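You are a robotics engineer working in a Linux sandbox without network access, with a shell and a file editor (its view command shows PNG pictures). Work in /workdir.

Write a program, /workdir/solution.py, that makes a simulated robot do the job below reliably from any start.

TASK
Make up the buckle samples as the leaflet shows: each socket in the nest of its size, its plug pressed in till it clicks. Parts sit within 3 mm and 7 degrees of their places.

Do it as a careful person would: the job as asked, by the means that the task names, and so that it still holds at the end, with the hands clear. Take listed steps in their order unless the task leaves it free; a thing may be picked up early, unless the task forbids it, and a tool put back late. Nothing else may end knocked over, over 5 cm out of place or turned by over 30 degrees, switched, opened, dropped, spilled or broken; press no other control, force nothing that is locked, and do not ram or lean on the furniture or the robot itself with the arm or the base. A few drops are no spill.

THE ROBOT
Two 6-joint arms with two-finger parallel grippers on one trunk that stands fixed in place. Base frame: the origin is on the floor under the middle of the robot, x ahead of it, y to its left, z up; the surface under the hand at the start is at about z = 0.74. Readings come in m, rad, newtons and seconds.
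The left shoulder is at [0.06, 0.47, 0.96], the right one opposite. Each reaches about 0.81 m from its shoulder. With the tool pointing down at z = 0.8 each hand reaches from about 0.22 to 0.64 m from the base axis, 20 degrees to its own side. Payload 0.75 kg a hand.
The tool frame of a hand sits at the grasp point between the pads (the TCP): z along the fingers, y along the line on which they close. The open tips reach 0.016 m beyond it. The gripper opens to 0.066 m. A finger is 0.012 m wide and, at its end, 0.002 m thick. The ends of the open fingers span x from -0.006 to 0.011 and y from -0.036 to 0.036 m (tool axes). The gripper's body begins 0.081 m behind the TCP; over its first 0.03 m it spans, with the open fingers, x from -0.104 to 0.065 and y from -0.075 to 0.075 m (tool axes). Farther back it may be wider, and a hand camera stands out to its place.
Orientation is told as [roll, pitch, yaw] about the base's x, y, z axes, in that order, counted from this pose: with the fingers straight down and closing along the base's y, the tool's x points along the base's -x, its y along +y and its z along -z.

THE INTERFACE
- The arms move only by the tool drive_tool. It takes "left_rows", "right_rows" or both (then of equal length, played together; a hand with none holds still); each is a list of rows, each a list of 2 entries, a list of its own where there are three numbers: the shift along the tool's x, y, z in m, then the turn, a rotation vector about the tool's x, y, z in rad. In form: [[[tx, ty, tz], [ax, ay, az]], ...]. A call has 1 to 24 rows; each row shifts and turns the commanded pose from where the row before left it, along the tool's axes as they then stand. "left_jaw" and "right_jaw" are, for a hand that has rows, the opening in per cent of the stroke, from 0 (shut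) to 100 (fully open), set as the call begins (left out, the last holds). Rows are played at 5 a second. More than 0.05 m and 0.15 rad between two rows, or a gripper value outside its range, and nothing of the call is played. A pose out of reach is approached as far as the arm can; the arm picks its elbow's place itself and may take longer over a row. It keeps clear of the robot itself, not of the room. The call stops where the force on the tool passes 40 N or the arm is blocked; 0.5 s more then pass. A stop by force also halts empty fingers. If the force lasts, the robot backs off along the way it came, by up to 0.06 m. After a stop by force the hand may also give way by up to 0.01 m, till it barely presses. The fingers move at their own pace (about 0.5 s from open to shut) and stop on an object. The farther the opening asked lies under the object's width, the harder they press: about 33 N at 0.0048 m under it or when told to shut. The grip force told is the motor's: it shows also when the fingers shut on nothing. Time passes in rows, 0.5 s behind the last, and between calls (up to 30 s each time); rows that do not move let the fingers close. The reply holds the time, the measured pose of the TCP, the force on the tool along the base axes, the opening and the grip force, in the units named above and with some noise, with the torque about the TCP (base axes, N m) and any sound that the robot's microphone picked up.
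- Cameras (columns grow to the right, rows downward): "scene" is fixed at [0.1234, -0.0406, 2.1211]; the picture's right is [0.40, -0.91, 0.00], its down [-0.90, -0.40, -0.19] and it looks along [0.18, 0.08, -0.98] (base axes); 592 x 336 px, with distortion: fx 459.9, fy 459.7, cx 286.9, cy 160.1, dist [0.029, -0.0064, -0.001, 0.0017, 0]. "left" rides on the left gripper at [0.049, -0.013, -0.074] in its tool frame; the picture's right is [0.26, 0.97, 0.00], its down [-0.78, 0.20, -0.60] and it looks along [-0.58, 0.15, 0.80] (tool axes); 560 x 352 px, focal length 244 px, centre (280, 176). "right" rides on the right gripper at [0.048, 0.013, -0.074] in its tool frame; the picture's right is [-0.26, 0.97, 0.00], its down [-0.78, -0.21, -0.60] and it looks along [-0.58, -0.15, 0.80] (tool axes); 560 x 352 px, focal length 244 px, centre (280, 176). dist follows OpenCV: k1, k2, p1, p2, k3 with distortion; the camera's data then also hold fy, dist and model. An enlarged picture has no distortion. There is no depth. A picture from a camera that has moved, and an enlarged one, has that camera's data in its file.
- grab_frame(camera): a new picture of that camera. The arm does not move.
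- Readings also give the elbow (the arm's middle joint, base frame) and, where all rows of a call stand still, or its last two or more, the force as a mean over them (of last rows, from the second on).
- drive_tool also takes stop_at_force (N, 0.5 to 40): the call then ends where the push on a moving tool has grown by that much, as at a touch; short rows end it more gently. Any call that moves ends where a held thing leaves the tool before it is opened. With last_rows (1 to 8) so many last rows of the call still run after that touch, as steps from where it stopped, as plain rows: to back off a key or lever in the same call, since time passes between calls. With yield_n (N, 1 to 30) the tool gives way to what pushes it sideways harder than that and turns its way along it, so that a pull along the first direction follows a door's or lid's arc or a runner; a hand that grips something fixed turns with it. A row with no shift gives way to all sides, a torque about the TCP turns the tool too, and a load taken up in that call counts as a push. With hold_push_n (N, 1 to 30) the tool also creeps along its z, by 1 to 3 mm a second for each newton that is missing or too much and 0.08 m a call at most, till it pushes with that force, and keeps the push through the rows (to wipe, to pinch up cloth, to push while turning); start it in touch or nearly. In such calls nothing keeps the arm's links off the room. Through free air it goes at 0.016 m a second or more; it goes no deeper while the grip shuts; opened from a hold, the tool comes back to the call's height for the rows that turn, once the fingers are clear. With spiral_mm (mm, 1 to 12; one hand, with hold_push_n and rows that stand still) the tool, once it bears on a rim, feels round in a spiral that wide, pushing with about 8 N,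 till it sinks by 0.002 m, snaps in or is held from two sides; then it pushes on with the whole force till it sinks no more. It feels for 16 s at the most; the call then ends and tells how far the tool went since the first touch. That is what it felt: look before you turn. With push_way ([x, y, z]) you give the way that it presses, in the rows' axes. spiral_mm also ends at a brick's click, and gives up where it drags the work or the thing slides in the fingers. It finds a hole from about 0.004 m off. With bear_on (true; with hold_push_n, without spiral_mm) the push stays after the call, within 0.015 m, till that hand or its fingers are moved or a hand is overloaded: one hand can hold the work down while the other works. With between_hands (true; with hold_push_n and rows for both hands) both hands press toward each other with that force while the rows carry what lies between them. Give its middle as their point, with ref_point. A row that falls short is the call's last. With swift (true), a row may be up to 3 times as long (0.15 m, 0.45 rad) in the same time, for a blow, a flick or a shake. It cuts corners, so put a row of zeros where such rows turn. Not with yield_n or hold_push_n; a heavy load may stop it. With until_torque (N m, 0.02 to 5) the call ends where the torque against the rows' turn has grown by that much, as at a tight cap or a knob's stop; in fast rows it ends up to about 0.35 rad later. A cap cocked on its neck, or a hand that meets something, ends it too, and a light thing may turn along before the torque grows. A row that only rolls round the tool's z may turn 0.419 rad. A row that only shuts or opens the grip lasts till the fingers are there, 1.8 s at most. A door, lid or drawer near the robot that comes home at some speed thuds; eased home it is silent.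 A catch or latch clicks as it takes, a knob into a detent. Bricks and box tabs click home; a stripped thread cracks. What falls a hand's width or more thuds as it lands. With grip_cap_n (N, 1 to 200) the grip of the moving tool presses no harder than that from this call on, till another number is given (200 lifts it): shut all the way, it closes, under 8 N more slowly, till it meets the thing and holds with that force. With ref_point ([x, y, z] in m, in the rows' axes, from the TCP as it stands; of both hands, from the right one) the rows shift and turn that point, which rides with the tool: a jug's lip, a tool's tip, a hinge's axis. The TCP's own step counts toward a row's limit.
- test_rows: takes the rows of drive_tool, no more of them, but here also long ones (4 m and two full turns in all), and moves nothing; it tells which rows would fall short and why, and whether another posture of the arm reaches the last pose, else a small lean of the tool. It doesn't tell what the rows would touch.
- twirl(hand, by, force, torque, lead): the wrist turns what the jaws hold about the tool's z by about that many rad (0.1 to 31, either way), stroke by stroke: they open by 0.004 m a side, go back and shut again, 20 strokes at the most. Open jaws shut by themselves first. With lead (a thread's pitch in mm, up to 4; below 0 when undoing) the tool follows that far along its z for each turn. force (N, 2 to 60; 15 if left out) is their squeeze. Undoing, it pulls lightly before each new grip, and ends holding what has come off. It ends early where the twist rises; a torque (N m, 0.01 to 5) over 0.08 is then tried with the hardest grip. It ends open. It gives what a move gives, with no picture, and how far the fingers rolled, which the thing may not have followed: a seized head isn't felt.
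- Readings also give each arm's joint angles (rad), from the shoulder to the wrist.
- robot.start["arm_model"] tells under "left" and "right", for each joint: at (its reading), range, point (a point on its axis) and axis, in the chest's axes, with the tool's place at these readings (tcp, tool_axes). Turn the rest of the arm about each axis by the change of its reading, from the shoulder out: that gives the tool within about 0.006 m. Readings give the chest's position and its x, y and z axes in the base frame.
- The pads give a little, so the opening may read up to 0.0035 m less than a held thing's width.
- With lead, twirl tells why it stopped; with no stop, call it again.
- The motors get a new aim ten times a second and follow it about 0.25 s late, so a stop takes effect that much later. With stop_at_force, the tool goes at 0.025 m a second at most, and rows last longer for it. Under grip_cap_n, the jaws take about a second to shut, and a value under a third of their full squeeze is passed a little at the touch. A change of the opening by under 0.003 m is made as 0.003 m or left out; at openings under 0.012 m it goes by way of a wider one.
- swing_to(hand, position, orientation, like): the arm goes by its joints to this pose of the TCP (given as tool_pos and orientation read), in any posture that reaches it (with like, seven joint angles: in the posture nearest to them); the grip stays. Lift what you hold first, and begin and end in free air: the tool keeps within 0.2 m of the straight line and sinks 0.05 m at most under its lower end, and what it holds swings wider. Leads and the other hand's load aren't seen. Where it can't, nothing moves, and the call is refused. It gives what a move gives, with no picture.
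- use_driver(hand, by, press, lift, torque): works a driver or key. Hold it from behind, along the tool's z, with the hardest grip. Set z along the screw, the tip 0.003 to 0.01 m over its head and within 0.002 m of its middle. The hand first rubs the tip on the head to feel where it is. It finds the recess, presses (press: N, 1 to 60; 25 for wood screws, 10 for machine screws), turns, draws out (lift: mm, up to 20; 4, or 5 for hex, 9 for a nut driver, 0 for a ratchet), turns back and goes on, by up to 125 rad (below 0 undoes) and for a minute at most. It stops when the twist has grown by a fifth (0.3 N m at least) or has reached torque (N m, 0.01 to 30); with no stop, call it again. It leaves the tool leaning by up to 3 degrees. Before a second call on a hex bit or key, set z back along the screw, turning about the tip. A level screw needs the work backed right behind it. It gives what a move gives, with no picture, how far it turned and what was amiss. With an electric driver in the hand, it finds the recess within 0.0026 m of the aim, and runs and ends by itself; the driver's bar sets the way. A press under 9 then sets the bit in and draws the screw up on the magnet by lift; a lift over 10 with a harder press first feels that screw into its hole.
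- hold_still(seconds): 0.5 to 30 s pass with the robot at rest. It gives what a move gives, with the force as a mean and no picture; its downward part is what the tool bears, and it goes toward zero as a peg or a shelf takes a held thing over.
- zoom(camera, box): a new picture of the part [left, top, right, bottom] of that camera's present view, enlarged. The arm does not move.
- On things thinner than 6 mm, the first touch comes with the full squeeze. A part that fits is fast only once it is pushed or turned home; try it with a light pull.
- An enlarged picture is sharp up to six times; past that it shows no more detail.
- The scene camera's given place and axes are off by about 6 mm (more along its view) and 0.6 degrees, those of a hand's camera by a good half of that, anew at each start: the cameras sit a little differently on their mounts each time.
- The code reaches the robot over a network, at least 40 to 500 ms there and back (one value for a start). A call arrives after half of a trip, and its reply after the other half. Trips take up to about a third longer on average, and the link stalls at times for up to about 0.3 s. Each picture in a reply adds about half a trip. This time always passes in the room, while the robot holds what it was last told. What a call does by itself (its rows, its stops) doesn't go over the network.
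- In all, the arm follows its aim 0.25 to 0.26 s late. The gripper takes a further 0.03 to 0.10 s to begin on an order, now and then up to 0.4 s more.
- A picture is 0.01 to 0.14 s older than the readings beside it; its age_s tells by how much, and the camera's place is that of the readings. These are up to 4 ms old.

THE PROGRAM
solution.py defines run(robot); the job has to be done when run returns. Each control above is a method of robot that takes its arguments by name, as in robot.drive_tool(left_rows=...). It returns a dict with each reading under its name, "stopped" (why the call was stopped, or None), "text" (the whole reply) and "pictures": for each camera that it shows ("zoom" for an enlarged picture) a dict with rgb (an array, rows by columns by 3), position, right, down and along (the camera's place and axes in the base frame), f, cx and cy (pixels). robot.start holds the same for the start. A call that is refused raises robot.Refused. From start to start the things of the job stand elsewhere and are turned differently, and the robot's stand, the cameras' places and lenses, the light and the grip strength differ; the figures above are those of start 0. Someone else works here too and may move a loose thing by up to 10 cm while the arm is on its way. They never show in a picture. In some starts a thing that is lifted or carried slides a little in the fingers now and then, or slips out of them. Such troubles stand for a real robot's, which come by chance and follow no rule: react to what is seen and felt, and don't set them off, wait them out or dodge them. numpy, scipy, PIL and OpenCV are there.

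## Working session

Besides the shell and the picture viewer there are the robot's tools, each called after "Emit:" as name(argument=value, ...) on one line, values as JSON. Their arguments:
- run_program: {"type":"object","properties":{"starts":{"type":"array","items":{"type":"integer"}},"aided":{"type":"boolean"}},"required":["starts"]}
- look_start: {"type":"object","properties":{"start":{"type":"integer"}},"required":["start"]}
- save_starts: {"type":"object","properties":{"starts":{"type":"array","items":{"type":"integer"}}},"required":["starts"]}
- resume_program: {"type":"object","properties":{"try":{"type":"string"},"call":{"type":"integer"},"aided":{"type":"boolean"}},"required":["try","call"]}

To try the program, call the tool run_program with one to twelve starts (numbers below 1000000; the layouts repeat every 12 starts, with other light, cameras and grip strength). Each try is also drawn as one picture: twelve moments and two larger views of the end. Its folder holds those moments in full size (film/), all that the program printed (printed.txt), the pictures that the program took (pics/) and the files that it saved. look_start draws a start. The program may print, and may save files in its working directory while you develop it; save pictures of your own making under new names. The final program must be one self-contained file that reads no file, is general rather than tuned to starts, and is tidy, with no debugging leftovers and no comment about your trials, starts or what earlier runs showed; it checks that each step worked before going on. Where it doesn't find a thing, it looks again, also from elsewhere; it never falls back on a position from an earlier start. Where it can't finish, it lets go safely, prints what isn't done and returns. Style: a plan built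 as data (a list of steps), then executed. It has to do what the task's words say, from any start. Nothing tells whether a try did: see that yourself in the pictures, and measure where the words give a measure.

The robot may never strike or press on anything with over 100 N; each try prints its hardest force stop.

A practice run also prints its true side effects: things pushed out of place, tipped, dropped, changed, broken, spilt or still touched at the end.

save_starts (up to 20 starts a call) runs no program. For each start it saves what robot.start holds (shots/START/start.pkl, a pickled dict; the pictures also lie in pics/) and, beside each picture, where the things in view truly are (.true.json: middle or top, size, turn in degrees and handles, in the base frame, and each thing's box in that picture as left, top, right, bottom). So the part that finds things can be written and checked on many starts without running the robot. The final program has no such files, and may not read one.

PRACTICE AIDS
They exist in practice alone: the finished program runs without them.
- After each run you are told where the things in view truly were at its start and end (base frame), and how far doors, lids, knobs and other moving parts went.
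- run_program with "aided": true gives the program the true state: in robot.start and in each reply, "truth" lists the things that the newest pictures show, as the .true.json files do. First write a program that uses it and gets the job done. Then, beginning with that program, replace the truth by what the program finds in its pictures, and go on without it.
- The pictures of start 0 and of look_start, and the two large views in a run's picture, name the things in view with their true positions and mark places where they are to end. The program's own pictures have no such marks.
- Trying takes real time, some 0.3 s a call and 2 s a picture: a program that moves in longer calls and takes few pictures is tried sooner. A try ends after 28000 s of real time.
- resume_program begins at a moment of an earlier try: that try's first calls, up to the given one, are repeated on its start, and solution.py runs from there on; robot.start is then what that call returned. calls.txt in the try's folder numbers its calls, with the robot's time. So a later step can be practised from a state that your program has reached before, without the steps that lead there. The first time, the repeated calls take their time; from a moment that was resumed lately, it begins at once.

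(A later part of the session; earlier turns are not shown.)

```bash
cd /workdir; cat src/e_world.py src/f_plan.py src/g_travel.py
```

```text
# ------------------------------------------------------------------ things, and what the hands' cameras tell about them

OFFSET_SPREAD = np.array([0.012, 0.012, 0.015, 0.04, 0.02, 0.05])
HAND_PICTURE = np.array([560, 352])


class Thing:
    """Something on the table, with its pose and the covariance of that pose in its own axes."""

    def __init__(self, name, shape):
        self.name, self.shape = name, shape
        self.colour, self.kind = name.split()[0], name.split()[-1]
        self.pose, self.doubt = None, None

    @property
    def centre(self):
        return self.pose[:3, 3]

    @property
    def corners(self):
        return apply(self.pose, self.shape.corners)

    def box(self, frame):
        """The thing's bounding box as a solid in the axes of a frame."""
        half = self.shape.size / 2
        return np.c_[np.vstack([np.eye(3), -np.eye(3)]), -np.r_[half, half]] @ inv(self.pose) @ frame


def doubt_about(T, frame, shift_mm, turn_deg):
    """Covariance of a pose in its own axes, when it may shift and turn so much about a frame."""
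    back = adjoint(inv(T) @ frame)
    return back @ spread(shift_mm, turn_deg) @ back.T


def level_doubt(T, shift_mm, turn_deg, height_mm=0.3, tilt_deg=0.1):
    """Covariance of the pose of a thing that rests on something level."""
    return doubt_about(T, pose(p=T[:3, 3]), [shift_mm, shift_mm, height_mm], [tilt_deg, tilt_deg, turn_deg])


class Grip(namedtuple("Grip", "part pose grasp")):
    """A part in a hand: its pose in the tool's axes, and the grasp that was meant."""


class Surveyor:
    """Learns the errors of the arms' joint readings, and the fixture's pose, from what the hands see."""

    def __init__(self, arms, fixture):
        self.arms, self.fixture = list(arms), fixture
        self.cov = np.diag(np.r_[OFFSET_SPREAD, OFFSET_SPREAD, np.zeros(6)] ** 2)
        self.cov[12:, 12:] = fixture.doubt
        self.last = {arm: arm.joints for arm in self.arms}

    def leverage(self, arm, angles, thing):
        """Where the thing should be in the tool's axes, how that depends on the unknowns, and its covariance."""
        first = 6 * self.arms.index(arm)
        seen = inv(arm.forward(angles)) @ thing.pose
        back = adjoint(inv(seen))
        H = np.zeros((6, 18))
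        H[:, first:first + 6] = -back @ arm.jacobian(angles)
        own = thing.doubt
        if thing is self.fixture:
            H[:, 12:], own = np.eye(6), 0
        return seen, H, H @ self.cov @ H.T + back @ spread(0.7, 0.25) @ back.T + own

    def expect(self, arm, thing):
        """The same for the arm as it stands; its errors wander a little as it moves."""
        own = 6 * self.arms.index(arm) + np.arange(6)
        self.cov[own, own] += min(1.0, np.linalg.norm(arm.joints - self.last[arm])) * 0.002 ** 2
        self.last[arm] = arm.joints
        return self.leverage(arm, arm.angles, thing)

    def pin_fixture(self):
        """From here on everything is reckoned from the fixture as it now stands."""
        self.cov = self.cov - self.cov[:, 12:] @ np.linalg.solve(self.cov[12:, 12:], self.cov[12:])

    def learn(self, expected, fit):
        seen, H, S = expected
        gain = self.cov @ H.T @ inv(S)
        step = gain @ pose_step(inv(seen) @ fit.pose)
        self.cov = self.cov - gain @ (S - fit.cov) @ gain.T
        for k, arm in enumerate(self.arms):
            arm.offsets = arm.offsets + step[6 * k:6 * k + 6]
        self.fixture.pose = self.fixture.pose @ step_pose(step[12:])


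def picture_box(arm, points, border):
    """The part of the hand camera's picture that holds points given in the tool's axes."""
    local = apply(inv(arm.mount), points)
    depth = np.maximum(local[:, 2:], 0.03)
    pixels, extra = HAND_PICTURE / 2 + arm.focus * local[:, :2] / depth, arm.focus * border / depth
    low, high = (pixels - extra).min(axis=0), (pixels + extra).max(axis=0)
    half = HAND_PICTURE / 2 * np.clip(np.max((high - low) / HAND_PICTURE), 0.2, 1)
    middle = np.clip((low + high) / 2, half, HAND_PICTURE - half)
    return np.r_[middle - half, middle + half].round()


def calibrate_mount(arm):
    """Find where the camera really sits by fitting the open fingers to its picture; tells whether that worked."""
    view, fingers, doubt = arm.look([140, 70, 420, 246]), fingers_shape(arm.opening / MM), spread(3.5, 0.35)
    fits = [fit_pose(fingers, [view], pose(p=arm.mount[:3, 2] * depth), np.eye(4), doubt, (), (24, 16, 10, 6, 4, 3, 2, 1.5))
            for depth in (-8 * MM, 0, 8 * MM)]
    fit = max(fits + [search_pose(fingers, [view], np.eye(4), doubt)], key=lambda fit: fit.score)
    if fit.score > 0.85:
        arm.mount = inv(fit.pose) @ arm.mount
    return fit.score > 0.85


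# ------------------------------------------------------------------ room for the hand

HAND_BOXES = (((-20, 29), (-75, 75), (-97, -70)), ((29, 66), (-25, 25), (-95, -68)),
              ((-117, 15), (-25, 25), (-135, -93)), ((-30, 30), (-30, 30), (-220, -135)))


def box_skin(box, spacing):
    grid = np.array(list(product(*(np.linspace(a, b, 2 + int((b - a) / spacing)) for a, b in box))))
    return grid[np.any((grid == np.min(box, axis=1)) | (grid == np.max(box, axis=1)), axis=1)]


HAND_BODY = np.vstack([box_skin(box, spacing) for box, spacing in zip(HAND_BOXES, (13, 13, 16, 40))])


@lru_cache(maxsize=None)
def hand_points(opening, coarse=False):
    """Points on the hand, in the tool's axes, and the room that each should have."""
    backs = (0, 66) if coarse else np.arange(0, 80, 6)
    points = []
    for side, outer, back in product((-1, 1), (0, 1), backs):
        far, near = (finger_corner(side, near, outer, min(back, 60), opening / MM) for near in (0, 1))
        near[0] += np.clip(back - 48, 0, 14) * 0.65
        points += list(np.linspace(far, near, 2 if coarse else 2 + back // 16) - [0, 0, max(back - 60, 0)])
    body = np.vstack([box_corners(*box) for box in HAND_BOXES]) if coarse else HAND_BODY
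    points = np.vstack([points, body]) * MM
    return points, 0.8 * MM + 0.05 * (PAD[2] - points[:, 2])


def box_distance(points, thing):
    outside = np.abs(apply(inv(thing.pose), points)) - thing.shape.size / 2
    return np.linalg.norm(outside.clip(0), axis=-1) + outside.max(axis=-1).clip(None, 0)


def room_left(poses, points, room, things):
    """The least distance, beyond the room wanted, from points riding on poses to the things."""
    cloud = np.einsum("nij,pj->npi", poses[:, :3, :3], points) + poses[:, None, :3, 3]
    low, high = cloud.min(axis=(0, 1)), cloud.max(axis=(0, 1))
    least = np.inf
    for thing in things:
        corners = thing.corners
        if np.all(corners.max(axis=0) > low - 0.03) and np.all(corners.min(axis=0) < high + 0.03):
            least = min(least, np.min(box_distance(cloud, thing) - room))
    return least


def lowest(poses, points):
    return np.min(poses[..., 2, :3] @ points.T, axis=-1) + poses[..., 2, 3]


# ------------------------------------------------------------------ choosing grasps

Grasp = namedtuple("Grasp", "pose width cost final")
Pick = namedtuple("Pick", "arm grasp opening cost slid", defaults=[None])
HALF_TURN = pose(rot(2, np.pi))
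RISE = 0.045
SLIDE_OPENING, SLIDE_TURNS = 8 * MM, np.array([0, -35, 35]) * DEG
FACE_COST, DETOUR_COST, SLIDE_COST = 0.3, 2.0, 6.0


def grasps_of(part):
    """Ways to hold a part, as tool poses in its axes. Only the final ones serve to put it in its place."""
    size, plug = part.shape.size, part.kind == "plug"
    x, y, z = size / 2
    spots = [(0, (0, 0, z - (12 if plug else 5) * MM), 0.0, True), (1, (0, 0, z - 10 * MM), FACE_COST, True),
             (1, (x - 6 * MM, 0, z - 6 * MM), 1.5, False), (1, (6 * MM - x, 0, z - 6 * MM), 1.5, False),
             (2, (0, 0, 0), 3.0, False)]
    if plug:
        spots += [(2, (side * (x - 5 * MM) / 2, 0, 0), 3.3, False) for side in (-1, 1)]
    else:
        spots += [(0, (0, 0, 11 * MM - z), 1.0, False), (1, (0, 0, 13 * MM - z), 1.0, False)]
    grasps = []
    for (axis, spot, cost, final), angle, flip in product(spots, np.arange(0, 360, 5) * DEG, (-1, 1)):
        closing, along = np.eye(3)[axis] * flip, rot(axis, angle) @ np.eye(3)[axis - 1]
        R = np.c_[np.cross(closing, along), closing, along]
        depth = 3 * MM
        if abs(along[1]) > 0.45:
            depth = min(depth, (y - 1.3 * MM - 4.9 * MM * abs(R[1, 0])) / abs(along[1]))
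        if axis == 2 or along @ unit(np.array(spot)) < 0.88:
            grasps.append(Grasp(pose(R, spot + along * depth - R @ PAD), size[axis], cost, final and along[2] < 0.3))
    return grasps


def skewed(grasp, part, angle):
    """The grasp turned about the vertical, for parts that are hard to get at."""
    spot = apply(grasp.pose, PAD)
    turn = Rotation.from_rotvec(part.pose[2, :3] * angle).as_matrix()
    width = grasp.width / np.cos(angle) + 14 * MM * abs(np.tan(angle))
    return Grasp(pose(turn, spot - turn @ spot) @ grasp.pose, width, grasp.cost + 1.5 + 6 * abs(angle), False)


def fingertips(point, heading, lean):
    """The tool pose that sets the fingertips side by side on a point."""
    R = rot(2, heading) @ rot(1, lean) @ TOOL_DOWN
    return pose(R, point - R @ (PAD + (4.9 * MM * np.clip(-6 * lean, -1, 1), 0, 0)))


def strain(arm, tools, exact=False):
    """How awkward tool poses are for the arm: infinite if it cannot be there, above them and behind them."""
    points, room = hand_points(FULL_OPENING, coarse=True)
    cost = np.full(len(tools), np.inf)
    able = np.all(tools[:, 2, :3] @ points.T + tools[:, 2, 3:] - room > TABLE_Z, axis=1)
    tools = tools[able]
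    q = arm.inverse(np.array([tools, shifted(tools, RISE * UP), tools @ pose(p=(0, 0, -0.04))]))
    with np.errstate(invalid="ignore"):
        steady = np.all(np.abs(q - q[0]) < 1.2, axis=(0, 2))
        stretch = (300 * (0.85 - q[0, :, 2]).clip(0) ** 3 + 25 * (0.55 - q[:, :, 4].min(axis=0)).clip(0) ** 2
                   + 200 * (q[0, :, 1] - 1.11).clip(0) ** 2)
        load = (2 if exact else 1) * stretch + 0.1 * q[0, :, 3] ** 2 + 0.05 * q[0, :, 5] ** 2 + 1 + tools[:, 2, 2]
    cost[able] = np.where(arm.allows(q).all(axis=0) & steady, load, np.inf)
    return cost


def crowding(tool, opening, things):
    """Cost of the things around the hand at a pose, on its way in and on its way up."""
    poses = [tool @ pose(p=(0, 0, -back)) for back in (0, 0.02, 0.04)] + [shifted(tool, RISE * UP / 2)]
    left = room_left(np.array(poses), *hand_points(round(opening, 3)), things)
    return np.inf if left < 0 else 200 * max(0.0, 0.005 - left)


def entry(tool, width, things):
    """The best opening with which to reach in for a part, and its cost."""
    opening = min(FULL_OPENING, width + 12 * MM)
    cost = crowding(tool, opening, things) + 200 * (width + 12 * MM - opening)
    if cost > 1 and opening > width + 8 * MM:
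        cost, opening = min((cost, opening), (crowding(tool, width + 6 * MM, things) + 1.2, width + 6 * MM))
    return opening, cost if opening > width + 4 * MM else np.inf


def spare_places(part, things):
    """Poses on free bits of the table in which a part can wait for another grasp, with their costs."""
    spots = np.array(list(product(np.arange(0.26, 0.47, 0.04), np.arange(-0.28, 0.37, 0.04), [TABLE_Z + 0.005])))
    free = np.min([box_distance(spots, thing) for thing in things], axis=0)
    order = [k for k in np.argsort(np.hypot(spots[:, 0] - 0.34, spots[:, 1]) - 2 * free.clip(0, 0.09))
             if free[k] > np.linalg.norm(part.shape.size[::2]) / 2 + 0.012][:36]
    stances = [(rot(0, side * np.pi / 2), part.shape.size[1], 1.0) for side in (-1, 1)]
    if part.kind == "socket":
        stances += [(np.eye(3), part.shape.size[2], 0.0), (rot(1, np.pi / 2), part.shape.size[0], 2.0)]
    places = [(pose(rot(2, yaw * DEG) @ R, (*spots[k, :2], TABLE_Z + height / 2)), cost + 20 * max(0, 0.09 - free[k]))
              for k in order for R, height, cost in stances for yaw in range(0, 360, 15)]
    return np.array([T for T, _ in places]), np.array([cost for _, cost in places])


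class Planner:
    """Chooses how to take a part to its goal among the other things, by way of a spare place if need be."""

    def __init__(self, arms, part, goal, things, failed=()):
        self.arms, self.part, self.goal, self.failed = arms, part, goal, failed
        self.things = [thing for thing in things if thing is not part and thing.pose is not None]
        self.grasps = grasps_of(part)
        self.finals = [(arm, grasp, self.ending(arm, grasp.pose, grasp.width)[0] + self.price(arm, grasp))
                       for arm in arms for grasp in self.grasps if grasp.final]
        self.finals = [final for final in self.finals if np.isfinite(final[2])]
        self.places = None

    def price(self, arm, grasp):
        """A grasp costs more for each like it that has failed."""
        axes = np.abs(grasp.pose[:3, 1:3])
        return grasp.cost + sum(np.exp(-np.sum((axes - np.abs(old.grasp.pose[:3, 1:3])) ** 2) / 0.1)
                                for old in self.failed if old.arm is arm)

    def ending(self, arm, hold, width):
        """Cost of bringing the part to its goal with the tool at a pose in the part's axes, and which way round."""
        goals = np.array([self.goal, self.goal @ HALF_TURN])
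        costs = strain(arm, goals @ hold, exact=True)
        for k in np.flatnonzero(np.isfinite(costs)):
            costs[k] += max(crowding(goals[k] @ hold, min(FULL_OPENING, width + more), self.things)
                            for more in (-MM, 6 * MM))
        return costs.min(), goals[np.argmin(costs)]

    def direct(self, T, limit=np.inf):
        """The best pick with which the part goes from a pose straight to its goal."""
        best = Pick(None, None, None, limit)
        for arm in self.arms:
            finals = [final for final in self.finals if final[0] is arm]
            holds = np.array([grasp.pose for _, grasp, _ in finals]).reshape(-1, 4, 4)
            costs = strain(arm, T @ holds) + [cost for *_, cost in finals]
            for k in np.argsort(costs)[:40]:
                if costs[k] < best.cost:
                    opening, cost = entry(T @ holds[k], finals[k][1].width, self.things)
                    if costs[k] + cost < best.cost:
                        best = Pick(arm, finals[k][1], opening, costs[k] + cost)
        return best

    def parking(self, arm, hold, width, tries=40):
        """Cost of the best spare place for the part when held so, the way on from there included, and the pose
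        in which to let it go. If it cannot be laid flat it is set down on one end, tilted as little as will do."""
        if self.places is None:
            self.places, extra = spare_places(self.part, self.things)
            onward = [strain(other, self.places @ grasp.pose) + cost for other, grasp, cost in self.finals]
            self.extra, self.onward = extra, np.min(onward + [np.full(len(extra), 12.0)], axis=0)
            self.checked = {}
        best = np.inf, None
        for tilt in (0, 15, -15, 30, -30, 50, -50, 90, -90):
            if 0.08 * abs(tilt) + self.onward.min() >= best[0]:
                break
            poses = self.places @ pose(rot(0, tilt * DEG))
            poses = shifted(poses, np.outer(TABLE_Z - lowest(poses, self.part.shape.corners), UP))
            own = strain(arm, poses @ hold) + self.extra + 0.08 * abs(tilt)
            own[(tilt != 0) & (np.abs(self.places[:, 2, 1]) < 0.5)] = np.inf
            for k in np.argsort(own + self.onward)[:tries]:
                if own[k] + self.onward[k] < best[0]:
                    cost = own[k] + crowding(poses[k] @ hold, min(FULL_OPENING, width + 10 * MM), self.things)
                    if cost + self.onward[k] < best[0]:
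                        if k not in self.checked:
                            self.checked[k] = self.direct(self.places[k], 12.0).cost
                        best = min(best, (cost + self.checked[k], poses[k]), key=lambda item: item[0])
        return best

    def fetch(self, limit=np.inf):
        """The best pick with which the part goes to a spare place."""
        grasps = self.grasps + [skewed(grasp, self.part, angle * DEG) for grasp in self.grasps
                                for angle in (-30, -20, -10, 10, 20, 30) if abs(grasp.pose[2, 1]) < 0.5]
        tools = self.part.pose @ np.array([grasp.pose for grasp in grasps])
        costs = np.array([strain(arm, tools) + [self.price(arm, grasp) for grasp in grasps] for arm in self.arms])
        least = min([cost for *_, cost in self.finals] + [12.0])
        best, tried = Pick(None, None, None, limit), 0
        for a, k in zip(*np.unravel_index(np.argsort(costs, axis=None), costs.shape)):
            if costs[a, k] + least >= best.cost or tried > (25 if best.arm else 150):
                break
            opening, cost = entry(tools[k], grasps[k].width, self.things)
            if costs[a, k] + cost + least < best.cost:
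                if room_left(tools[k:k + 1], *hand_points(round(opening, 3)), [self.part]) > -1.5 * MM:
                    tried += 1
                    cost += costs[a, k] + self.parking(self.arms[a], grasps[k].pose, grasps[k].width, 20)[0]
                    if cost < best.cost:
                        best = Pick(self.arms[a], grasps[k], opening, cost)
        return best

    def ease(self, T, limit):
        """What it would cost to grip the part at a pose, if that is less than a limit."""
        tools = T @ np.array([grasp.pose for grasp in self.grasps])
        costs = np.min([strain(arm, tools) for arm in self.arms], axis=0) + [grasp.cost for grasp in self.grasps]
        for k in np.argsort(costs)[:8]:
            if costs[k] < limit:
                limit = min(limit, costs[k] + entry(tools[k], self.grasps[k].width, self.things)[1])
        return limit

    def touches(self, point, opening):
        """Picks that set the fingertips on a point on top of the part, with heading and lean, cheapest first."""
        angles = np.array(list(product(range(0, 360, 10), range(-60, 61, 5)))) * DEG
        tools = np.array([fingertips(point, *pair) for pair in angles])
        grasps = [Grasp(hold, opening, 0.0, False) for hold in inv(self.part.pose) @ tools]
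        found = []
        for arm in self.arms:
            costs = strain(arm, tools) + [self.price(arm, grasp) for grasp in grasps]
            found += [(Pick(arm, grasps[k], opening, costs[k] + crowding(tools[k], opening, self.things)), *angles[k])
                      for k in np.argsort(costs)[:80] if np.isfinite(costs[k])]
        return sorted((item for item in found if np.isfinite(item[0].cost)), key=lambda item: item[0].cost)

    def slide(self, limit):
        """The best way to slide a part that lies flat on the table to where it is easier to grip."""
        part, best, ways = self.part, Pick(None, None, None, limit), []
        if abs(part.pose[2, 1]) < 0.95 or part.centre[2] > TABLE_Z + 0.012 or limit < 0:
            return best
        spot = apply(part.pose, part.shape.size / 2 * (0, np.sign(part.pose[2, 1]), 1) - (0, 0, 13 * MM))
        skin = apply(part.pose, box_skin(np.outer(part.shape.size / MM, (-0.5, 0.5)), 15) * MM) - spot
        room = min(4 * MM, room_left(pose(p=spot)[None], skin, MM, self.things))
        shares = np.linspace(0, 1, 5)
        for distance, way, turn in product((0.03, 0.055, 0.08, 0.11), np.arange(0, 360, 15) * DEG, SLIDE_TURNS):
            path = np.array([pose(rot(2, turn * share), spot + rot(2, way)[:, 0] * distance * share) for share in shares])
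            if room_left(path, skin, room, self.things) > 0 and path[-1, 0, 3] > AREA[0, 0] + 0.05:
                cost = self.ease(path[-1] @ shifted(part.pose, -spot), limit) + 10 * distance + abs(turn)
                ways.append((cost, path, turn))
        touches = self.touches(spot, SLIDE_OPENING)[:10]
        for cost, path, turn in sorted(ways, key=lambda item: item[0])[:30]:
            for (pick, heading, lean), upright in product(touches, (0, 0.3, 0.6)):
                tools = np.array([fingertips(T[:3, 3], heading + turn * share, lean * (1 - upright * share))
                                  for T, share in zip(path, shares)])
                total = cost + max(pick.cost, strain(pick.arm, tools).max())
                if total < best.cost:
                    total += max(crowding(tool, pick.opening, self.things) for tool in tools[1:])
                    best = min(best, pick._replace(cost=total, slid=tools[1:]), key=lambda item: item.cost)
        return best

    def detour(self, limit=np.inf):
        """The best pick that takes the part to a handier spot; its arm is None if there is none."""
        best = self.fetch(limit - DETOUR_COST)
        best = best._replace(grasp=best.arm and best.grasp._replace(final=False), cost=best.cost + DETOUR_COST)
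        slide = self.slide(min(best.cost, 20) - SLIDE_COST)
        return slide._replace(cost=slide.cost + SLIDE_COST) if slide.arm else best

    def pick(self):
        """The best pick of all; its arm is None if there is none."""
        direct = self.direct(self.part.pose)
        detour = self.detour(direct.cost)
        return detour if detour.arm else direct


# ------------------------------------------------------------------ getting about

SAFE_Z = 0.836
TRUNK_FRONT, TRUNK_TOP = 0.195, 0.865


def dip(poses, points):
    """How far points riding on poses lie under the height at which they pass over everything."""
    x, z = (poses[..., k, :3] @ points.T + poses[..., k, 3:] for k in (0, 2))
    return np.max(np.interp(x, (TRUNK_FRONT, TRUNK_FRONT + 0.03), (TRUNK_TOP + 0.01, SAFE_Z)) - z, axis=-1).clip(0)


def outline_of(arm, coarse):
    """Points on the hand and on what it holds, with the room that each should have."""
    points, room = hand_points(round(arm.opening, 3), coarse)
    if arm.held:
        skin = apply(arm.held.pose, box_skin(np.outer(arm.held.part.shape.size / MM, (-0.5, 0.5)), 15) * MM)
        points, room = np.vstack([points, skin]), np.r_[room, np.full(len(skin), MM)]
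    return points, room


def raised(arm, T):
    """A pose above T, drawn in towards the shoulder as far as need be, with the hand over all loose things."""
    rise = dip(T, outline_of(arm, True)[0])
    inward = unit((arm.shoulder - T[:3, 3]) * [1, 1, 0])
    for share in (0, 0.15, 0.3, 0.6, 1.0):
        above = shifted(T, rise * (UP + share * inward))
        if arm.inverse(above)[2] > min(0.72, arm.inverse(T)[2]) - 1e-6:
            break
    return above


def arch(arm, start, end):
    """Joint angles from one posture to another, lifted wherever the hand would dip."""
    points = outline_of(arm, True)[0]
    count = int(max(np.abs(end - start).max() / 0.11, gap(arm.forward(start), arm.forward(end))[0] / 0.03,
                    np.abs(end - start)[[0, 3, 5]].sum() / 0.13, np.abs(end - start)[[1, 2, 4]].sum() / 0.13)) + 2
    path = start + np.outer(np.arange(1, count + 1) / count, end - start)
    for _ in range(3):
        poses = arm.forward(path)
        reach = np.linalg.norm(poses[:, :2, 3] - arm.shoulder[:2], axis=1)
        path[:-1, 1] -= (dip(poses, points) / reach.clip(0.25))[:-1]
    return path


def home_angles(arm):
    return np.array([arm.side * 1.57, -0.5, 2.0, 0, 1.64, 0])


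def travel(arm, end, things, **options):
    """Go over the top of everything to a posture that lies high enough itself."""
    if not np.all(np.isfinite(end)):
        raise Setback(f"the {arm.hand} arm cannot reach so far")
    if dip(arm.tool, outline_of(arm, True)[0]) > 0.008:
        arm.glide(raised(arm, arm.tool), step=0.015)
    start = arm.angles
    middle = np.array([(start[0] + end[0]) / 2, 0.2, 1.7, (start[3] + end[3]) / 2, 1.2, (start[5] + end[5]) / 2])
    paths = [arch(arm, start, end), np.vstack([arch(arm, start, middle), arch(arm, middle, end)])]
    tall = [thing for thing in things if thing.pose is not None and thing.kind == "leaflet"]
    points, room = outline_of(arm, False)
    arm.follow(max(paths, key=lambda path: min(0.01, room_left(arm.forward(path), points, room, tall))), **options)


def sees(arm, tools, point):
    """Whether the hand's camera has a point well inside its picture."""
    local = (inv(tools @ arm.mount) @ np.append(point, 1))[..., :3]
    return np.all(np.abs(local[..., :2]) * arm.focus < (HAND_PICTURE / 2 - 45) * local[..., 2:], axis=-1)


def lookout(arm, tool, point, things):
    """A high pose from which the camera sees a point and the hand can come down to a tool pose."""
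    points, room = outline_of(arm, False)
    upright = np.cross(tool[:3, 2], -UP)
    found = []
    for share, back in product((0, 0.2, 0.4, 0.6, 0.8), (0.0, 0.02, 0.04, 0.06, 0.09, 0.12)):
        turn = Rotation.from_rotvec(share * upright).as_matrix()
        T = pose(turn, point - turn @ point) @ tool @ pose(p=(0, 0, -back))
        T = shifted(T, UP * dip(T, points))
        way = np.array([blend(T, tool, k / 5) for k in range(6)])
        q = arm.inverse(way)
        if np.all(arm.allows(q)) and np.abs(np.diff(q, axis=0)).max() < 0.5:
            distance, angle = gap(T, tool)
            found.append((distance + 0.1 * angle + (not sees(arm, T, point)) + 0.3 * max(0, 0.4 - q[:, 4].min())
                          + 0.3 * max(0, 0.75 - q[0, 2]), way))
    found.sort(key=lambda item: item[0])
    clear = (way[0] for _, way in found if room_left(way[:-1], points, room, things) > 0)
    return next(clear, raised(arm, tool))
```

```bash
cd /workdir; cat src/c_fit.py tail.py; cat ed.py lg.sh st2.py sh.py
```

```text
# ------------------------------------------------------------------ fitting shapes to pictures

Fit = namedtuple("Fit", "pose cov score count")


def camera_pose(picture):
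    U, _, V = np.linalg.svd(np.array([picture[k] for k in ("right", "down", "along")]).T)
    return pose(U @ V, picture["position"])


class View:
    """A picture without distortion, taken from a pose given in any chosen frame."""

    def __init__(self, picture, T):
        self.rgb = picture["rgb"]
        self.f = picture["f"]
        self.centre = np.array([picture["cx"], picture["cy"]]) - 0.5
        self.size = np.array(self.rgb.shape[1::-1])
        self.T = T
        self.smooth = cv2.GaussianBlur(self.rgb.astype(np.float32), (0, 0), 0.8)

    def project(self, points):
        local = (np.asarray(points) - self.T[:3, 3]) @ self.T[:3, :3]
        depth = np.maximum(local[..., 2], 1e-3)
        return self.centre + self.f * local[..., :2] / depth[..., None], depth

    def ray(self, pixels):
        flat = (np.asarray(pixels) - self.centre) / self.f
        return np.insert(flat, 2, 1.0, axis=-1) @ self.T[:3, :3].T

    def contains(self, pixels, border=3):
        return np.all((pixels >= border) & (pixels <= self.size - 1 - border), axis=-1)


def sample(image, pixels):
    pixels = pixels.astype(np.float32)
    return cv2.remap(image, pixels[..., 0], pixels[..., 1], cv2.INTER_LINEAR,
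                     borderMode=cv2.BORDER_REPLICATE)


def hidden(points, eye, solids, grow):
    """Which points have one of the convex solids, grown by so much, between them and the eye."""
    out = np.zeros(len(points), bool)
    for planes in solids:
        height = points @ planes[:, :3].T + planes[:, 3] - grow
        rate = (eye - points) @ planes[:, :3].T
        rate[np.abs(rate) < 1e-12] = 1e-12
        share = -height / rate
        enter = np.where(rate < 0, share, 0).max(axis=1).clip(0)
        leave = np.where(rate > 0, share, 1).min(axis=1).clip(None, 1)
        out |= enter < leave
    return out


def placed(solids, T):
    return [planes @ inv(T) for planes in solids]


def visible_edges(shape, T, view, covers, grow):
    """Indices of the shape's edge points that the view shows."""
    eye = apply(inv(T), view.T[:3, 3])
    sight = unit(eye - shape.points)
    a, b = np.sum(sight * shape.n1, axis=1), np.sum(sight * shape.n2, axis=1)
    facing = (np.maximum(a, b) > 0.06) & (shape.sharp | (np.minimum(a, b) <= 0.06))
    points = apply(T, shape.points)
    pixels, depth = view.project(points)
    ids = np.flatnonzero(facing & view.contains(pixels) & (depth > 0.02))
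    ids = ids[~hidden(shape.points[ids], eye, shape.solids, -0.35 * MM)]
    return ids[~hidden(points[ids], view.T[:3, 3], covers, grow)]


def rounded_points(shape, ids, eye):
    """Where rounded edges seem to lie from an eye in the shape's axes."""
    n1, n2, sight = shape.n1[ids], shape.n2[ids], eye - shape.points[ids]
    middle = unit(n1 + n2)
    rim = unit(np.cross(shape.tangents[ids], sight))
    rim *= np.sign(np.sum(rim * middle, axis=1, keepdims=True))
    both = np.minimum(np.sum(sight * n1, axis=1), np.sum(sight * n2, axis=1))[:, None] > 0
    axis = (n1 + n2) / (1 + np.sum(n1 * n2, axis=1, keepdims=True)).clip(0.5)
    return shape.points[ids] + shape.radii[ids] * (np.where(both, middle, rim) - axis)


def edge_lines(shape, T, view, ids):
    """Pixels and normals of edge points, and how far a step of the pose moves them along these."""
    local = inv(view.T) @ T
    points = apply(local, rounded_points(shape, ids, inv(local)[:3, 3]))
    tangents = shape.tangents[ids] @ local[:3, :3].T
    flat = points[:, :2] / points[:, 2:]
    along = unit(tangents[:, :2] - flat * tangents[:, 2:] + 1e-9)
    normals = along[:, ::-1] * [1, -1]
    pull = np.c_[normals, -np.sum(normals * flat, axis=1)] * view.f / points[:, 2:] @ local[:3, :3]
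    return view.centre + view.f * flat, normals, np.c_[pull, np.cross(shape.points[ids], pull)]


def find_edges(view, pixels, normals, reach):
    """Offset and strength of the likeliest edge along each normal, about reach pixels away."""
    span = int(np.ceil(2.5 * reach)) + 2
    offsets = np.arange(-span, span + 1.0)
    line = pixels[:, None] + offsets[:, None] * normals[:, None]
    along = (normals[:, ::-1] * [1, -1])[:, None]
    profile = sum(sample(view.smooth, line + k * along) for k in (-2, -1, 0, 1, 2)) / 5
    slope = np.linalg.norm(profile[:, 2:] - profile[:, :-2], axis=2) / 2
    before, here, after = slope[:, :-2], slope[:, 1:-1], slope[:, 2:]
    contrast = here / (profile[:, 2:-2].mean(axis=2) + 25)
    strength = contrast ** 2 / (contrast ** 2 + 0.035 ** 2) * ((here >= before) & (here > after))
    best = np.argmax(strength * contrast ** 0.25 * np.exp(-0.5 * (offsets[2:-2] / reach) ** 2), axis=1)
    at = np.arange(len(best)), best
    bend = np.minimum(before[at] - 2 * here[at] + after[at], -1e-6)
    return offsets[2:-2][best] + np.clip(0.5 * (before[at] - after[at]) / bend, -0.5, 0.5), strength[at]


def fit_pose(shape, views, start, prior, cov, covers=(), reaches=(6, 4, 3, 2, 1.5, 1.5), grow=MM):
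    """Pull the shape's edges onto the pictures' edges; prior and cov hold what is known before."""
    T, known = start, inv(cov)
    information, score, count = known, 0.0, 0
    for reach in reaches:
        lines = []
        for view in views:
            ids = visible_edges(shape, T, view, covers, grow)
            if len(ids):
                pixels, normals, J = edge_lines(shape, T, view, ids)
                lines.append((J, shape.weights[ids], *find_edges(view, pixels, normals, reach)))
        if not lines:
            return Fit(T, cov, 0.0, 0)
        J, share, offset, strength = (np.concatenate(column) for column in zip(*lines))
        drift = pose_step(inv(prior) @ T)
        step = np.zeros(6)
        for scale in (1.5, 0.8, 0.5, 0.4):
            weight = share * strength / (1 + ((offset - J @ step) / (scale * reach)) ** 2) ** 2 / reach ** 2
            information = known + (J.T * weight) @ J
            step = np.linalg.solve(information, (J.T * weight) @ offset - known @ drift)
        T = T @ step_pose(step)
        score = np.average(strength * np.exp(-0.5 * ((offset - J @ step) / 1.2) ** 2), weights=share)
        count = len(J)
    return Fit(T, inv(information), score, count)


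def edge_directions(view, shrink):
    """Edge strength times the cosine and sine of twice its direction, in a smaller picture."""
    small = cv2.resize(view.smooth, None, fx=1 / shrink, fy=1 / shrink, interpolation=cv2.INTER_AREA)
    dx, dy = (cv2.Sobel(small, cv2.CV_32F, 1 - k, k) / 8 for k in (0, 1))
    xx, yy, xy = (np.sum(a * b, axis=2) for a, b in ((dx, dx), (dy, dy), (dx, dy)))
    level = xx + yy + (0.05 * (small.mean(axis=2) + 25)) ** 2
    return cv2.GaussianBlur(np.dstack([(xx - yy) / level, 2 * xy / level]), (0, 0), 0.8)


def slid_poses(shape, T, view, covers, directions, shrink, radius):
    """The pose slid across the picture to where the shape's edges match best, with their merit."""
    ids = visible_edges(shape, T, view, covers, 0.0)
    if len(ids) < 20:
        return []
    pixels, normals, _ = edge_lines(shape, T, view, ids[::1 + len(ids) // 200])
    wanted = np.c_[normals[:, 0] ** 2 - normals[:, 1] ** 2, 2 * normals[:, 0] * normals[:, 1]]
    cells = np.round((pixels + 0.5) / shrink - 0.5).astype(int)
    padded = np.pad(directions, ((radius + 1,) * 2, (radius + 1,) * 2, (0, 0)))
    merit = sum(padded[v + 1:v + 2 * radius + 2, u + 1:u + 2 * radius + 2] @ way
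                for (u, v), way in zip(cells, wanted)) / len(cells)
    peaks = np.argwhere(merit >= cv2.dilate(merit, np.ones((5, 5))))
    depth = np.median(view.project(apply(T, shape.points[ids]))[1])
    out = []
    for peak in sorted(peaks, key=lambda at: -merit[tuple(at)])[:3]:
        slide = view.T[:3, :2] @ (peak[::-1] - radius) * shrink * depth / view.f
        out.append((merit[tuple(peak)], shifted(T, slide)))
    return out


def search_pose(shape, views, prior, cov, covers=(), tries=16, keep=5, merit=None):
    """Fit a shape whose pose is known only roughly; the first view is the one searched."""
    view, shrink = views[0], 3
    directions = edge_directions(view, shrink)
    ids = visible_edges(shape, prior, view, (), 0.0)
    if not len(ids):
        return Fit(prior, cov, 0.0, 0)
    J = edge_lines(shape, prior, view, ids)[2]
    radius = int(np.clip(3.5 * np.sqrt(np.median(np.sum(J @ cov * J, axis=1))) / shrink, 2, 50))
    steps = np.random.default_rng(0).multivariate_normal(np.zeros(6), cov, tries)
    steps[0] = 0
    found = [item for step in steps
             for item in slid_poses(shape, prior @ step_pose(step), view, covers, directions, shrink, radius)]
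    starts = [prior]
    for _, T in sorted(found, key=lambda item: -item[0]):
        if len(starts) <= 2 * keep and (len(starts) <= keep or all(gap(T, U)[0] > 5 * MM for U in starts)):
            starts.append(T)
    fits = [fit_pose(shape, views, T, prior, cov, covers) for T in starts]
    most = max(1, *(fit.count for fit in fits))

    def worth(fit):
        drift = pose_step(inv(prior) @ fit.pose)
        seen = np.sqrt(min(1.0, 1.5 * fit.count / most))
        return fit.score * seen * (merit(fit) if merit else 1) - 0.002 * drift @ np.linalg.solve(cov, drift)

    return max(fits, key=worth)


# ==== DEV LOGGING (not part of the final program)
import pickle as _pk, time as _tm
_LOG=open('log.txt','w',buffering=1); _N=[0]; _C=[0]; _T0=_tm.time(); _B=[None]
def _fmt(s): return '[%s | %s]'%(' '.join('%.1f'%v for v in s[:3]*1000),' '.join('%.1f'%v for v in s[3:]/DEG))
def _log(*a): print('c%d'%_C[0],*a,file=_LOG)
def _overlay(view,items,covers=()):
    im=view.rgb.copy()
    for i,(shape,T) in enumerate(items):
        ids=visible_edges(shape,T,view,covers,MM)
        for p in view.project(apply(T,shape.points[ids]))[0]:
            cv2.circle(im,tuple(int(v) for v in np.round(p*8)),5,[(255,255,0),(255,0,255),(0,255,0),(0,255,255)][i%4],-1,cv2.LINE_8,3)
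    return im
def _name(shape):
    b=_B[0]
    return next((t.name for t in [b.fixture,*b.parts.values()] if t.shape is shape),'fingers') if b else '?'
_depth=[0]
def _spy(fn,tag):
    def f(shape,views,*a,**k):
        _depth[0]+=1
        try: r=fn(shape,views,*a,**k)
        finally: _depth[0]-=1
        if not _depth[0] and not isinstance(views[0],Overview):
            prior,cov,covers=(a[0],a[1],a[2] if len(a)>2 else ()) if tag=='search' else (a[1],a[2],a[3])
            _N[0]+=1; n=_name(shape); v=views[0]; who=sys._getframe(1).f_code.co_name
            cv2.imwrite('v%03d_%s.jpg'%(_N[0],n.replace(' ','_')),_overlay(v,[(shape,r.pose)],covers)[:,:,::-1],[cv2.IMWRITE_JPEG_QUALITY,92])
            _pk.dump(dict(png=cv2.imencode('.png',v.rgb)[1],f=v.f,centre=v.centre,T=v.T,name=n,prior=prior,cov=cov,covers=covers,fit=r.pose,who=who),open('v%03d.pkl'%_N[0],'wb'))
            _log('   v%d'%_N[0],who,tag,n,'%.2f'%r.score,r.count,_fmt(pose_step(inv(prior)@r.pose)))
        return r
    return f
import sys
search_pose=_spy(search_pose,'search'); fit_pose=_spy(fit_pose,'fit')
def _pd(arm,t):
    q=arm.inverse(t); return '[%d %s q %s]'%(round(np.degrees(np.arccos(np.clip(-t[2,2],-1,1)))),'lo' if t[2,0]<0 else 'hi',' '.join('%.2f'%v for v in q[1:]))
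def _wrap(cls,name,before=None,after=None):
    fn=getattr(cls,name,None)
    if not fn: return
    def f(self,*a,**k):
        if before: before(self,*a,**k)
        t=_tm.process_time()
        try: r=fn(self,*a,**k)
        except Exception as e:
            if cls is Bench: _log('!!',name,type(e).__name__,str(e)[:200])
            raise
        if after: after(self,r,_tm.process_time()-t,*a,**k)
        return r
    setattr(cls,name,f)
def _picked(pl,p,t):
    if not p.arm: return _log('PICK',pl.part.name,'none t%.1f'%t)
    G=p.grasp.pose; ax=int(np.argmax(np.abs(G[:3,1])))
    _log('PICK',pl.part.name,p.arm.hand,'EFZ'[ax],'skew%d op+%d'%(round(np.degrees(np.arccos(min(1,abs(G[ax,1]))))),round((p.opening-p.grasp.width)*1000)),_pd(p.arm,pl.part.pose@G),
         _pd(p.arm,pl.ending(p.arm,G,p.grasp.width)[1]@G) if p.grasp.final else 'fetch' if p.slid is None else 'slide to %s'%apply(p.slid[-1],PAD).round(3),'c%.1f t%.1f'%(p.cost,t),'at',pl.part.centre.round(3),'up',int(np.argmax(np.abs(pl.part.pose[2,:3]))))
_wrap(Bench,'hover',before=lambda b,part,p:_picked(b.planner(part),p,0))
def _stock(b,r,t,view,*a):
    _N[0]+=1; cv2.imwrite('v%03d_top.jpg'%_N[0],_overlay(view,[(x.shape,x.pose) for x in b.things if x is not b.trunk])[:,:,::-1])
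    _log('v%d stock t%.1f'%(_N[0],t),'missing',[x.name for x in [*b.holders,*b.parts.values()] if x.pose is None],'low',[(x.name,'%.2f'%x.merit) for x in b.parts.values() if x.pose is not None and x not in b.placed and getattr(x,'merit',2)<1.02])
_wrap(Bench,'take_stock',after=_stock)
_wrap(Bench,'__init__',before=lambda b,*a:_B.__setitem__(0,b))
_wrap(Bench,'calibrate',after=lambda b,*a:_log('offsets',[(x.offsets*1000).round().tolist() for x in b.arms],b.fixture.centre.round(4)))
for _n in ('take','set_down','insert','recover','let_go','seat','slide','finish','confirm','clear_way','inspect'):
    _wrap(Bench,_n,before=lambda b,*a,_n=_n,**k:_log('--',_n,*[x for x in a if isinstance(x,str)],'real %d cpu %d'%(_tm.time()-_T0,_tm.process_time())))
_wrap(Arm,'set_jaws',after=lambda a,r,t,o,*x:_log('  jaws %.1f -> %.1f, %.0f N'%(o*1e3,a.opening*1e3,a.reply[a.hand+'_grasp_force'])))
def _homed(a,r,t,goal,point,*x): _log('  home_in',_fmt(pose_step(inv(goal@point)@a.tool@point)))
_wrap(Arm,'home_in',after=_homed)
def _followed(a,r,t,path,**k):
    if k.get('forces') is not None:
        fr=sys._getframe(2); m=getattr(fr.f_locals.get('self') or sys._getframe(3).f_locals.get('way'),'miss',None)
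        _log('  forced',np.reshape(k['forces'],(-1,3))[-1].round(1),'miss',(m()*1e3).round(1) if callable(m) else a.tool[:3,3].round(4),'read',a.reply[a.hand+'_ft_force'],'CLICK' if a.clicked else '')
_wrap(Arm,'follow',after=_followed)
_TR={}
def _truth(r):
    tr=r.get('truth') or []
    for t in (tr['things'] if isinstance(tr,dict) else tr):
        n=t['name'].replace(' buckle',''); p=np.array(t['centre']); a=t.get('yaw') or 0
        held=_B[0] and any(x.held and x.held.part.name==n for x in _B[0].arms)
        if n in _TR and not held and (np.linalg.norm(p-_TR[n][0])>0.0016 or abs((a-_TR[n][1]+180)%360-180)>4): _log('  TRUE',n,p.round(4),a,'tilt',t.get('tilt'))
        if not held: _TR[n]=(p,a)
def _odd(n,r):
    for l in r['text'].split('\n'):
        if not re.match(r'(left_|right_|time_s|chest|heard|stop|left joints|right joints)',l) and n!='zoom': _log('  TEXT',l[:260])
import re
_TRACE=open('trace.txt','w',buffering=1)
def _trace(n,k,r):
    for a in (_B[0].arms if _B[0] else []):
        if a.hand+'_rows' in k or k.get('hand')==a.hand:
            f=lambda v,d=3:' '.join('%.*f'%(d,x) for x in v)
            print('c%d'%_C[0],a.hand[0],len(k.get(a.hand+'_rows',[])),'q',f(np.delete(r[a.hand+'_joint angles'],2)*a.signs),'p',f(r[a.hand+'_tool_pos']),'F',f(r[a.hand+'_ft_force'],0),'w %.1f'%(r[a.hand+'_grip_width']*1e3),file=_TRACE)
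class _Robot:
    def __init__(s,r): s.r=r; s.start=r.start; s.Refused=r.Refused
    def __getattr__(s,n):
        def f(**k):
            _C[0]+=1; r=getattr(s.r,n)(**k)
            if 'heard' in r['text']: _log('  HEARD',r['text'].split('heard')[1][:60].replace('\n',' '))
            _odd(n,r); _truth(r); _trace(n,k,r)
            if r.get('stopped'): _log('  STOPPED',r['stopped'])
            return r
        return f
def _save(b,*a):
    allt=[b.fixture,b.leaflet,*b.holders,*b.parts.values()]
    _pk.dump(dict(things={t.name:(t.pose,t.doubt) for t in allt},sets={k:[p.name for p in getattr(b,k)] for k in('placed','latched','done')},cov=b.surveyor.cov,shown=b.fixture_in_scene,
      arms=[dict(offsets=x.offsets,command=x.command,mount=x.mount,reply={k:v for k,v in x.reply.items() if k!='pictures'},held=x.held and (x.held.part.name,x.held.pose,tuple(x.held.grasp))) for x in b.arms]),open('state%d.pkl'%_C[0],'wb'))
for _n in ('insert','move','finish','set_down'): _wrap(Bench,_n,before=_save)
def _restore(robot,folder,call):
    s=_pk.load(open(f'/workdir/runs/{folder}/state{call}.pkl','rb')); r=_Robot(robot); r.start=_pk.load(open(f'/workdir/runs/{folder}/start.pkl','rb'))
    b=Bench(r); _C[0]=call
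    for t in [b.fixture,b.leaflet,*b.holders,*b.parts.values()]: t.pose,t.doubt=s['things'][t.name]
    for k,v in s['sets'].items(): setattr(b,k,{b.parts[n] for n in v})
    for x,d in zip(b.arms,s['arms']):
        x.offsets,x.command,x.mount=d['offsets'],d['command'],d['mount']; x.read(d['reply']); x.held=d['held'] and Grip(b.parts[d['held'][0]],d['held'][1],Grasp(*d['held'][2]))
    b.surveyor=Surveyor(b.arms,b.fixture); b.surveyor.cov=s['cov']; b.fixture_in_scene=s['shown']
    return b
_run=run
def run(robot):
    _pk.dump(dict(robot.start),open('start.pkl','wb')); _run(_Robot(robot)); _log('END real %d cpu %d'%(_tm.time()-_T0,_tm.process_time()))
def sub(f,a,b,n=1):
    f='/workdir/'+(f if '.' in f else [x for x in __import__('glob').glob('src/*.py',root_dir='/workdir') if x[4]==f][0])
    s=open(f).read(); assert a in s,(f,a); assert n==0 or s.count(a)==1,('many',a); open(f,'w').write(s.replace(a,b))
def between(f,a,b,new):
    f='/workdir/'+(f if '.' in f else [x for x in __import__('glob').glob('src/*.py',root_dir='/workdir') if x[4]==f][0])
    s=open(f).read(); i=s.index(a); j=s.index(b,i+1) if b else len(s); open(f,'w').write(s[:i]+new+s[j:])
#!/bin/bash
# lg.sh RUNDIR from to : compact log
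awk -v a=$2 -v b=$3 '{n=substr($1,2)+0; if(n>=a&&n<=b)print}' runs/$1/log.txt | grep -v 'see search fixture\|-- let_go\|-- confirm\|!! seat\|TEXT' | sed 's/ real [0-9]* cpu [0-9]*//; s/  */ /g' | cut -c1-${4:-170}
import sys,re,glob
for d in sorted(sum((glob.glob(f'runs/{a}_start*') for a in sys.argv[1:]),[])):
    out=[];cur=None
    for l in open(d+'/log.txt'):
        if ' PICK ' in l: w=l.split(); name=w[2][:3]+w[3][0]; g=w[4][0]+w[5]
        if '-- insert' in l: cur=[name,g,l.split()[0],0,'']; out.append(cur)
        elif re.search('-- (confirm|recover)',l): cur=None
        elif cur and 'home_in' in l: cur[3]+=1
        elif cur and '!! insert' in l: cur[4]='FAIL'
    print(d[5:],' '.join(('%s:%s@%s=%d%s'%tuple(c)) if c[3]>1 or c[4] else '1' for c in out))
import sys,glob,cv2,numpy as np
run,cols=sys.argv[1],int(sys.argv[2]); W=int(1500/cols); ims=[]
for i in sys.argv[3:]:
    f=sorted(glob.glob(f'runs/{run}/v{int(i):03d}_*.jpg'))[0] if i.isdigit() else f'runs/{run}/'+i
    im=cv2.imread(f); im=cv2.resize(im,(W,int(W*im.shape[0]/im.shape[1])),interpolation=cv2.INTER_AREA if W<im.shape[1] else cv2.INTER_CUBIC); cv2.putText(im,i,(4,16),0,.55,(0,0,255),2); ims.append(im)
H=max(i.shape[0] for i in ims); ims=[np.pad(i,((0,H-i.shape[0]),(0,0),(0,0))) for i in ims]
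while len(ims)%cols: ims.append(ims[0]*0)
cv2.imwrite('my/a.png',np.vstack([np.hstack(ims[i:i+cols]) for i in range(0,len(ims),cols)]))
```

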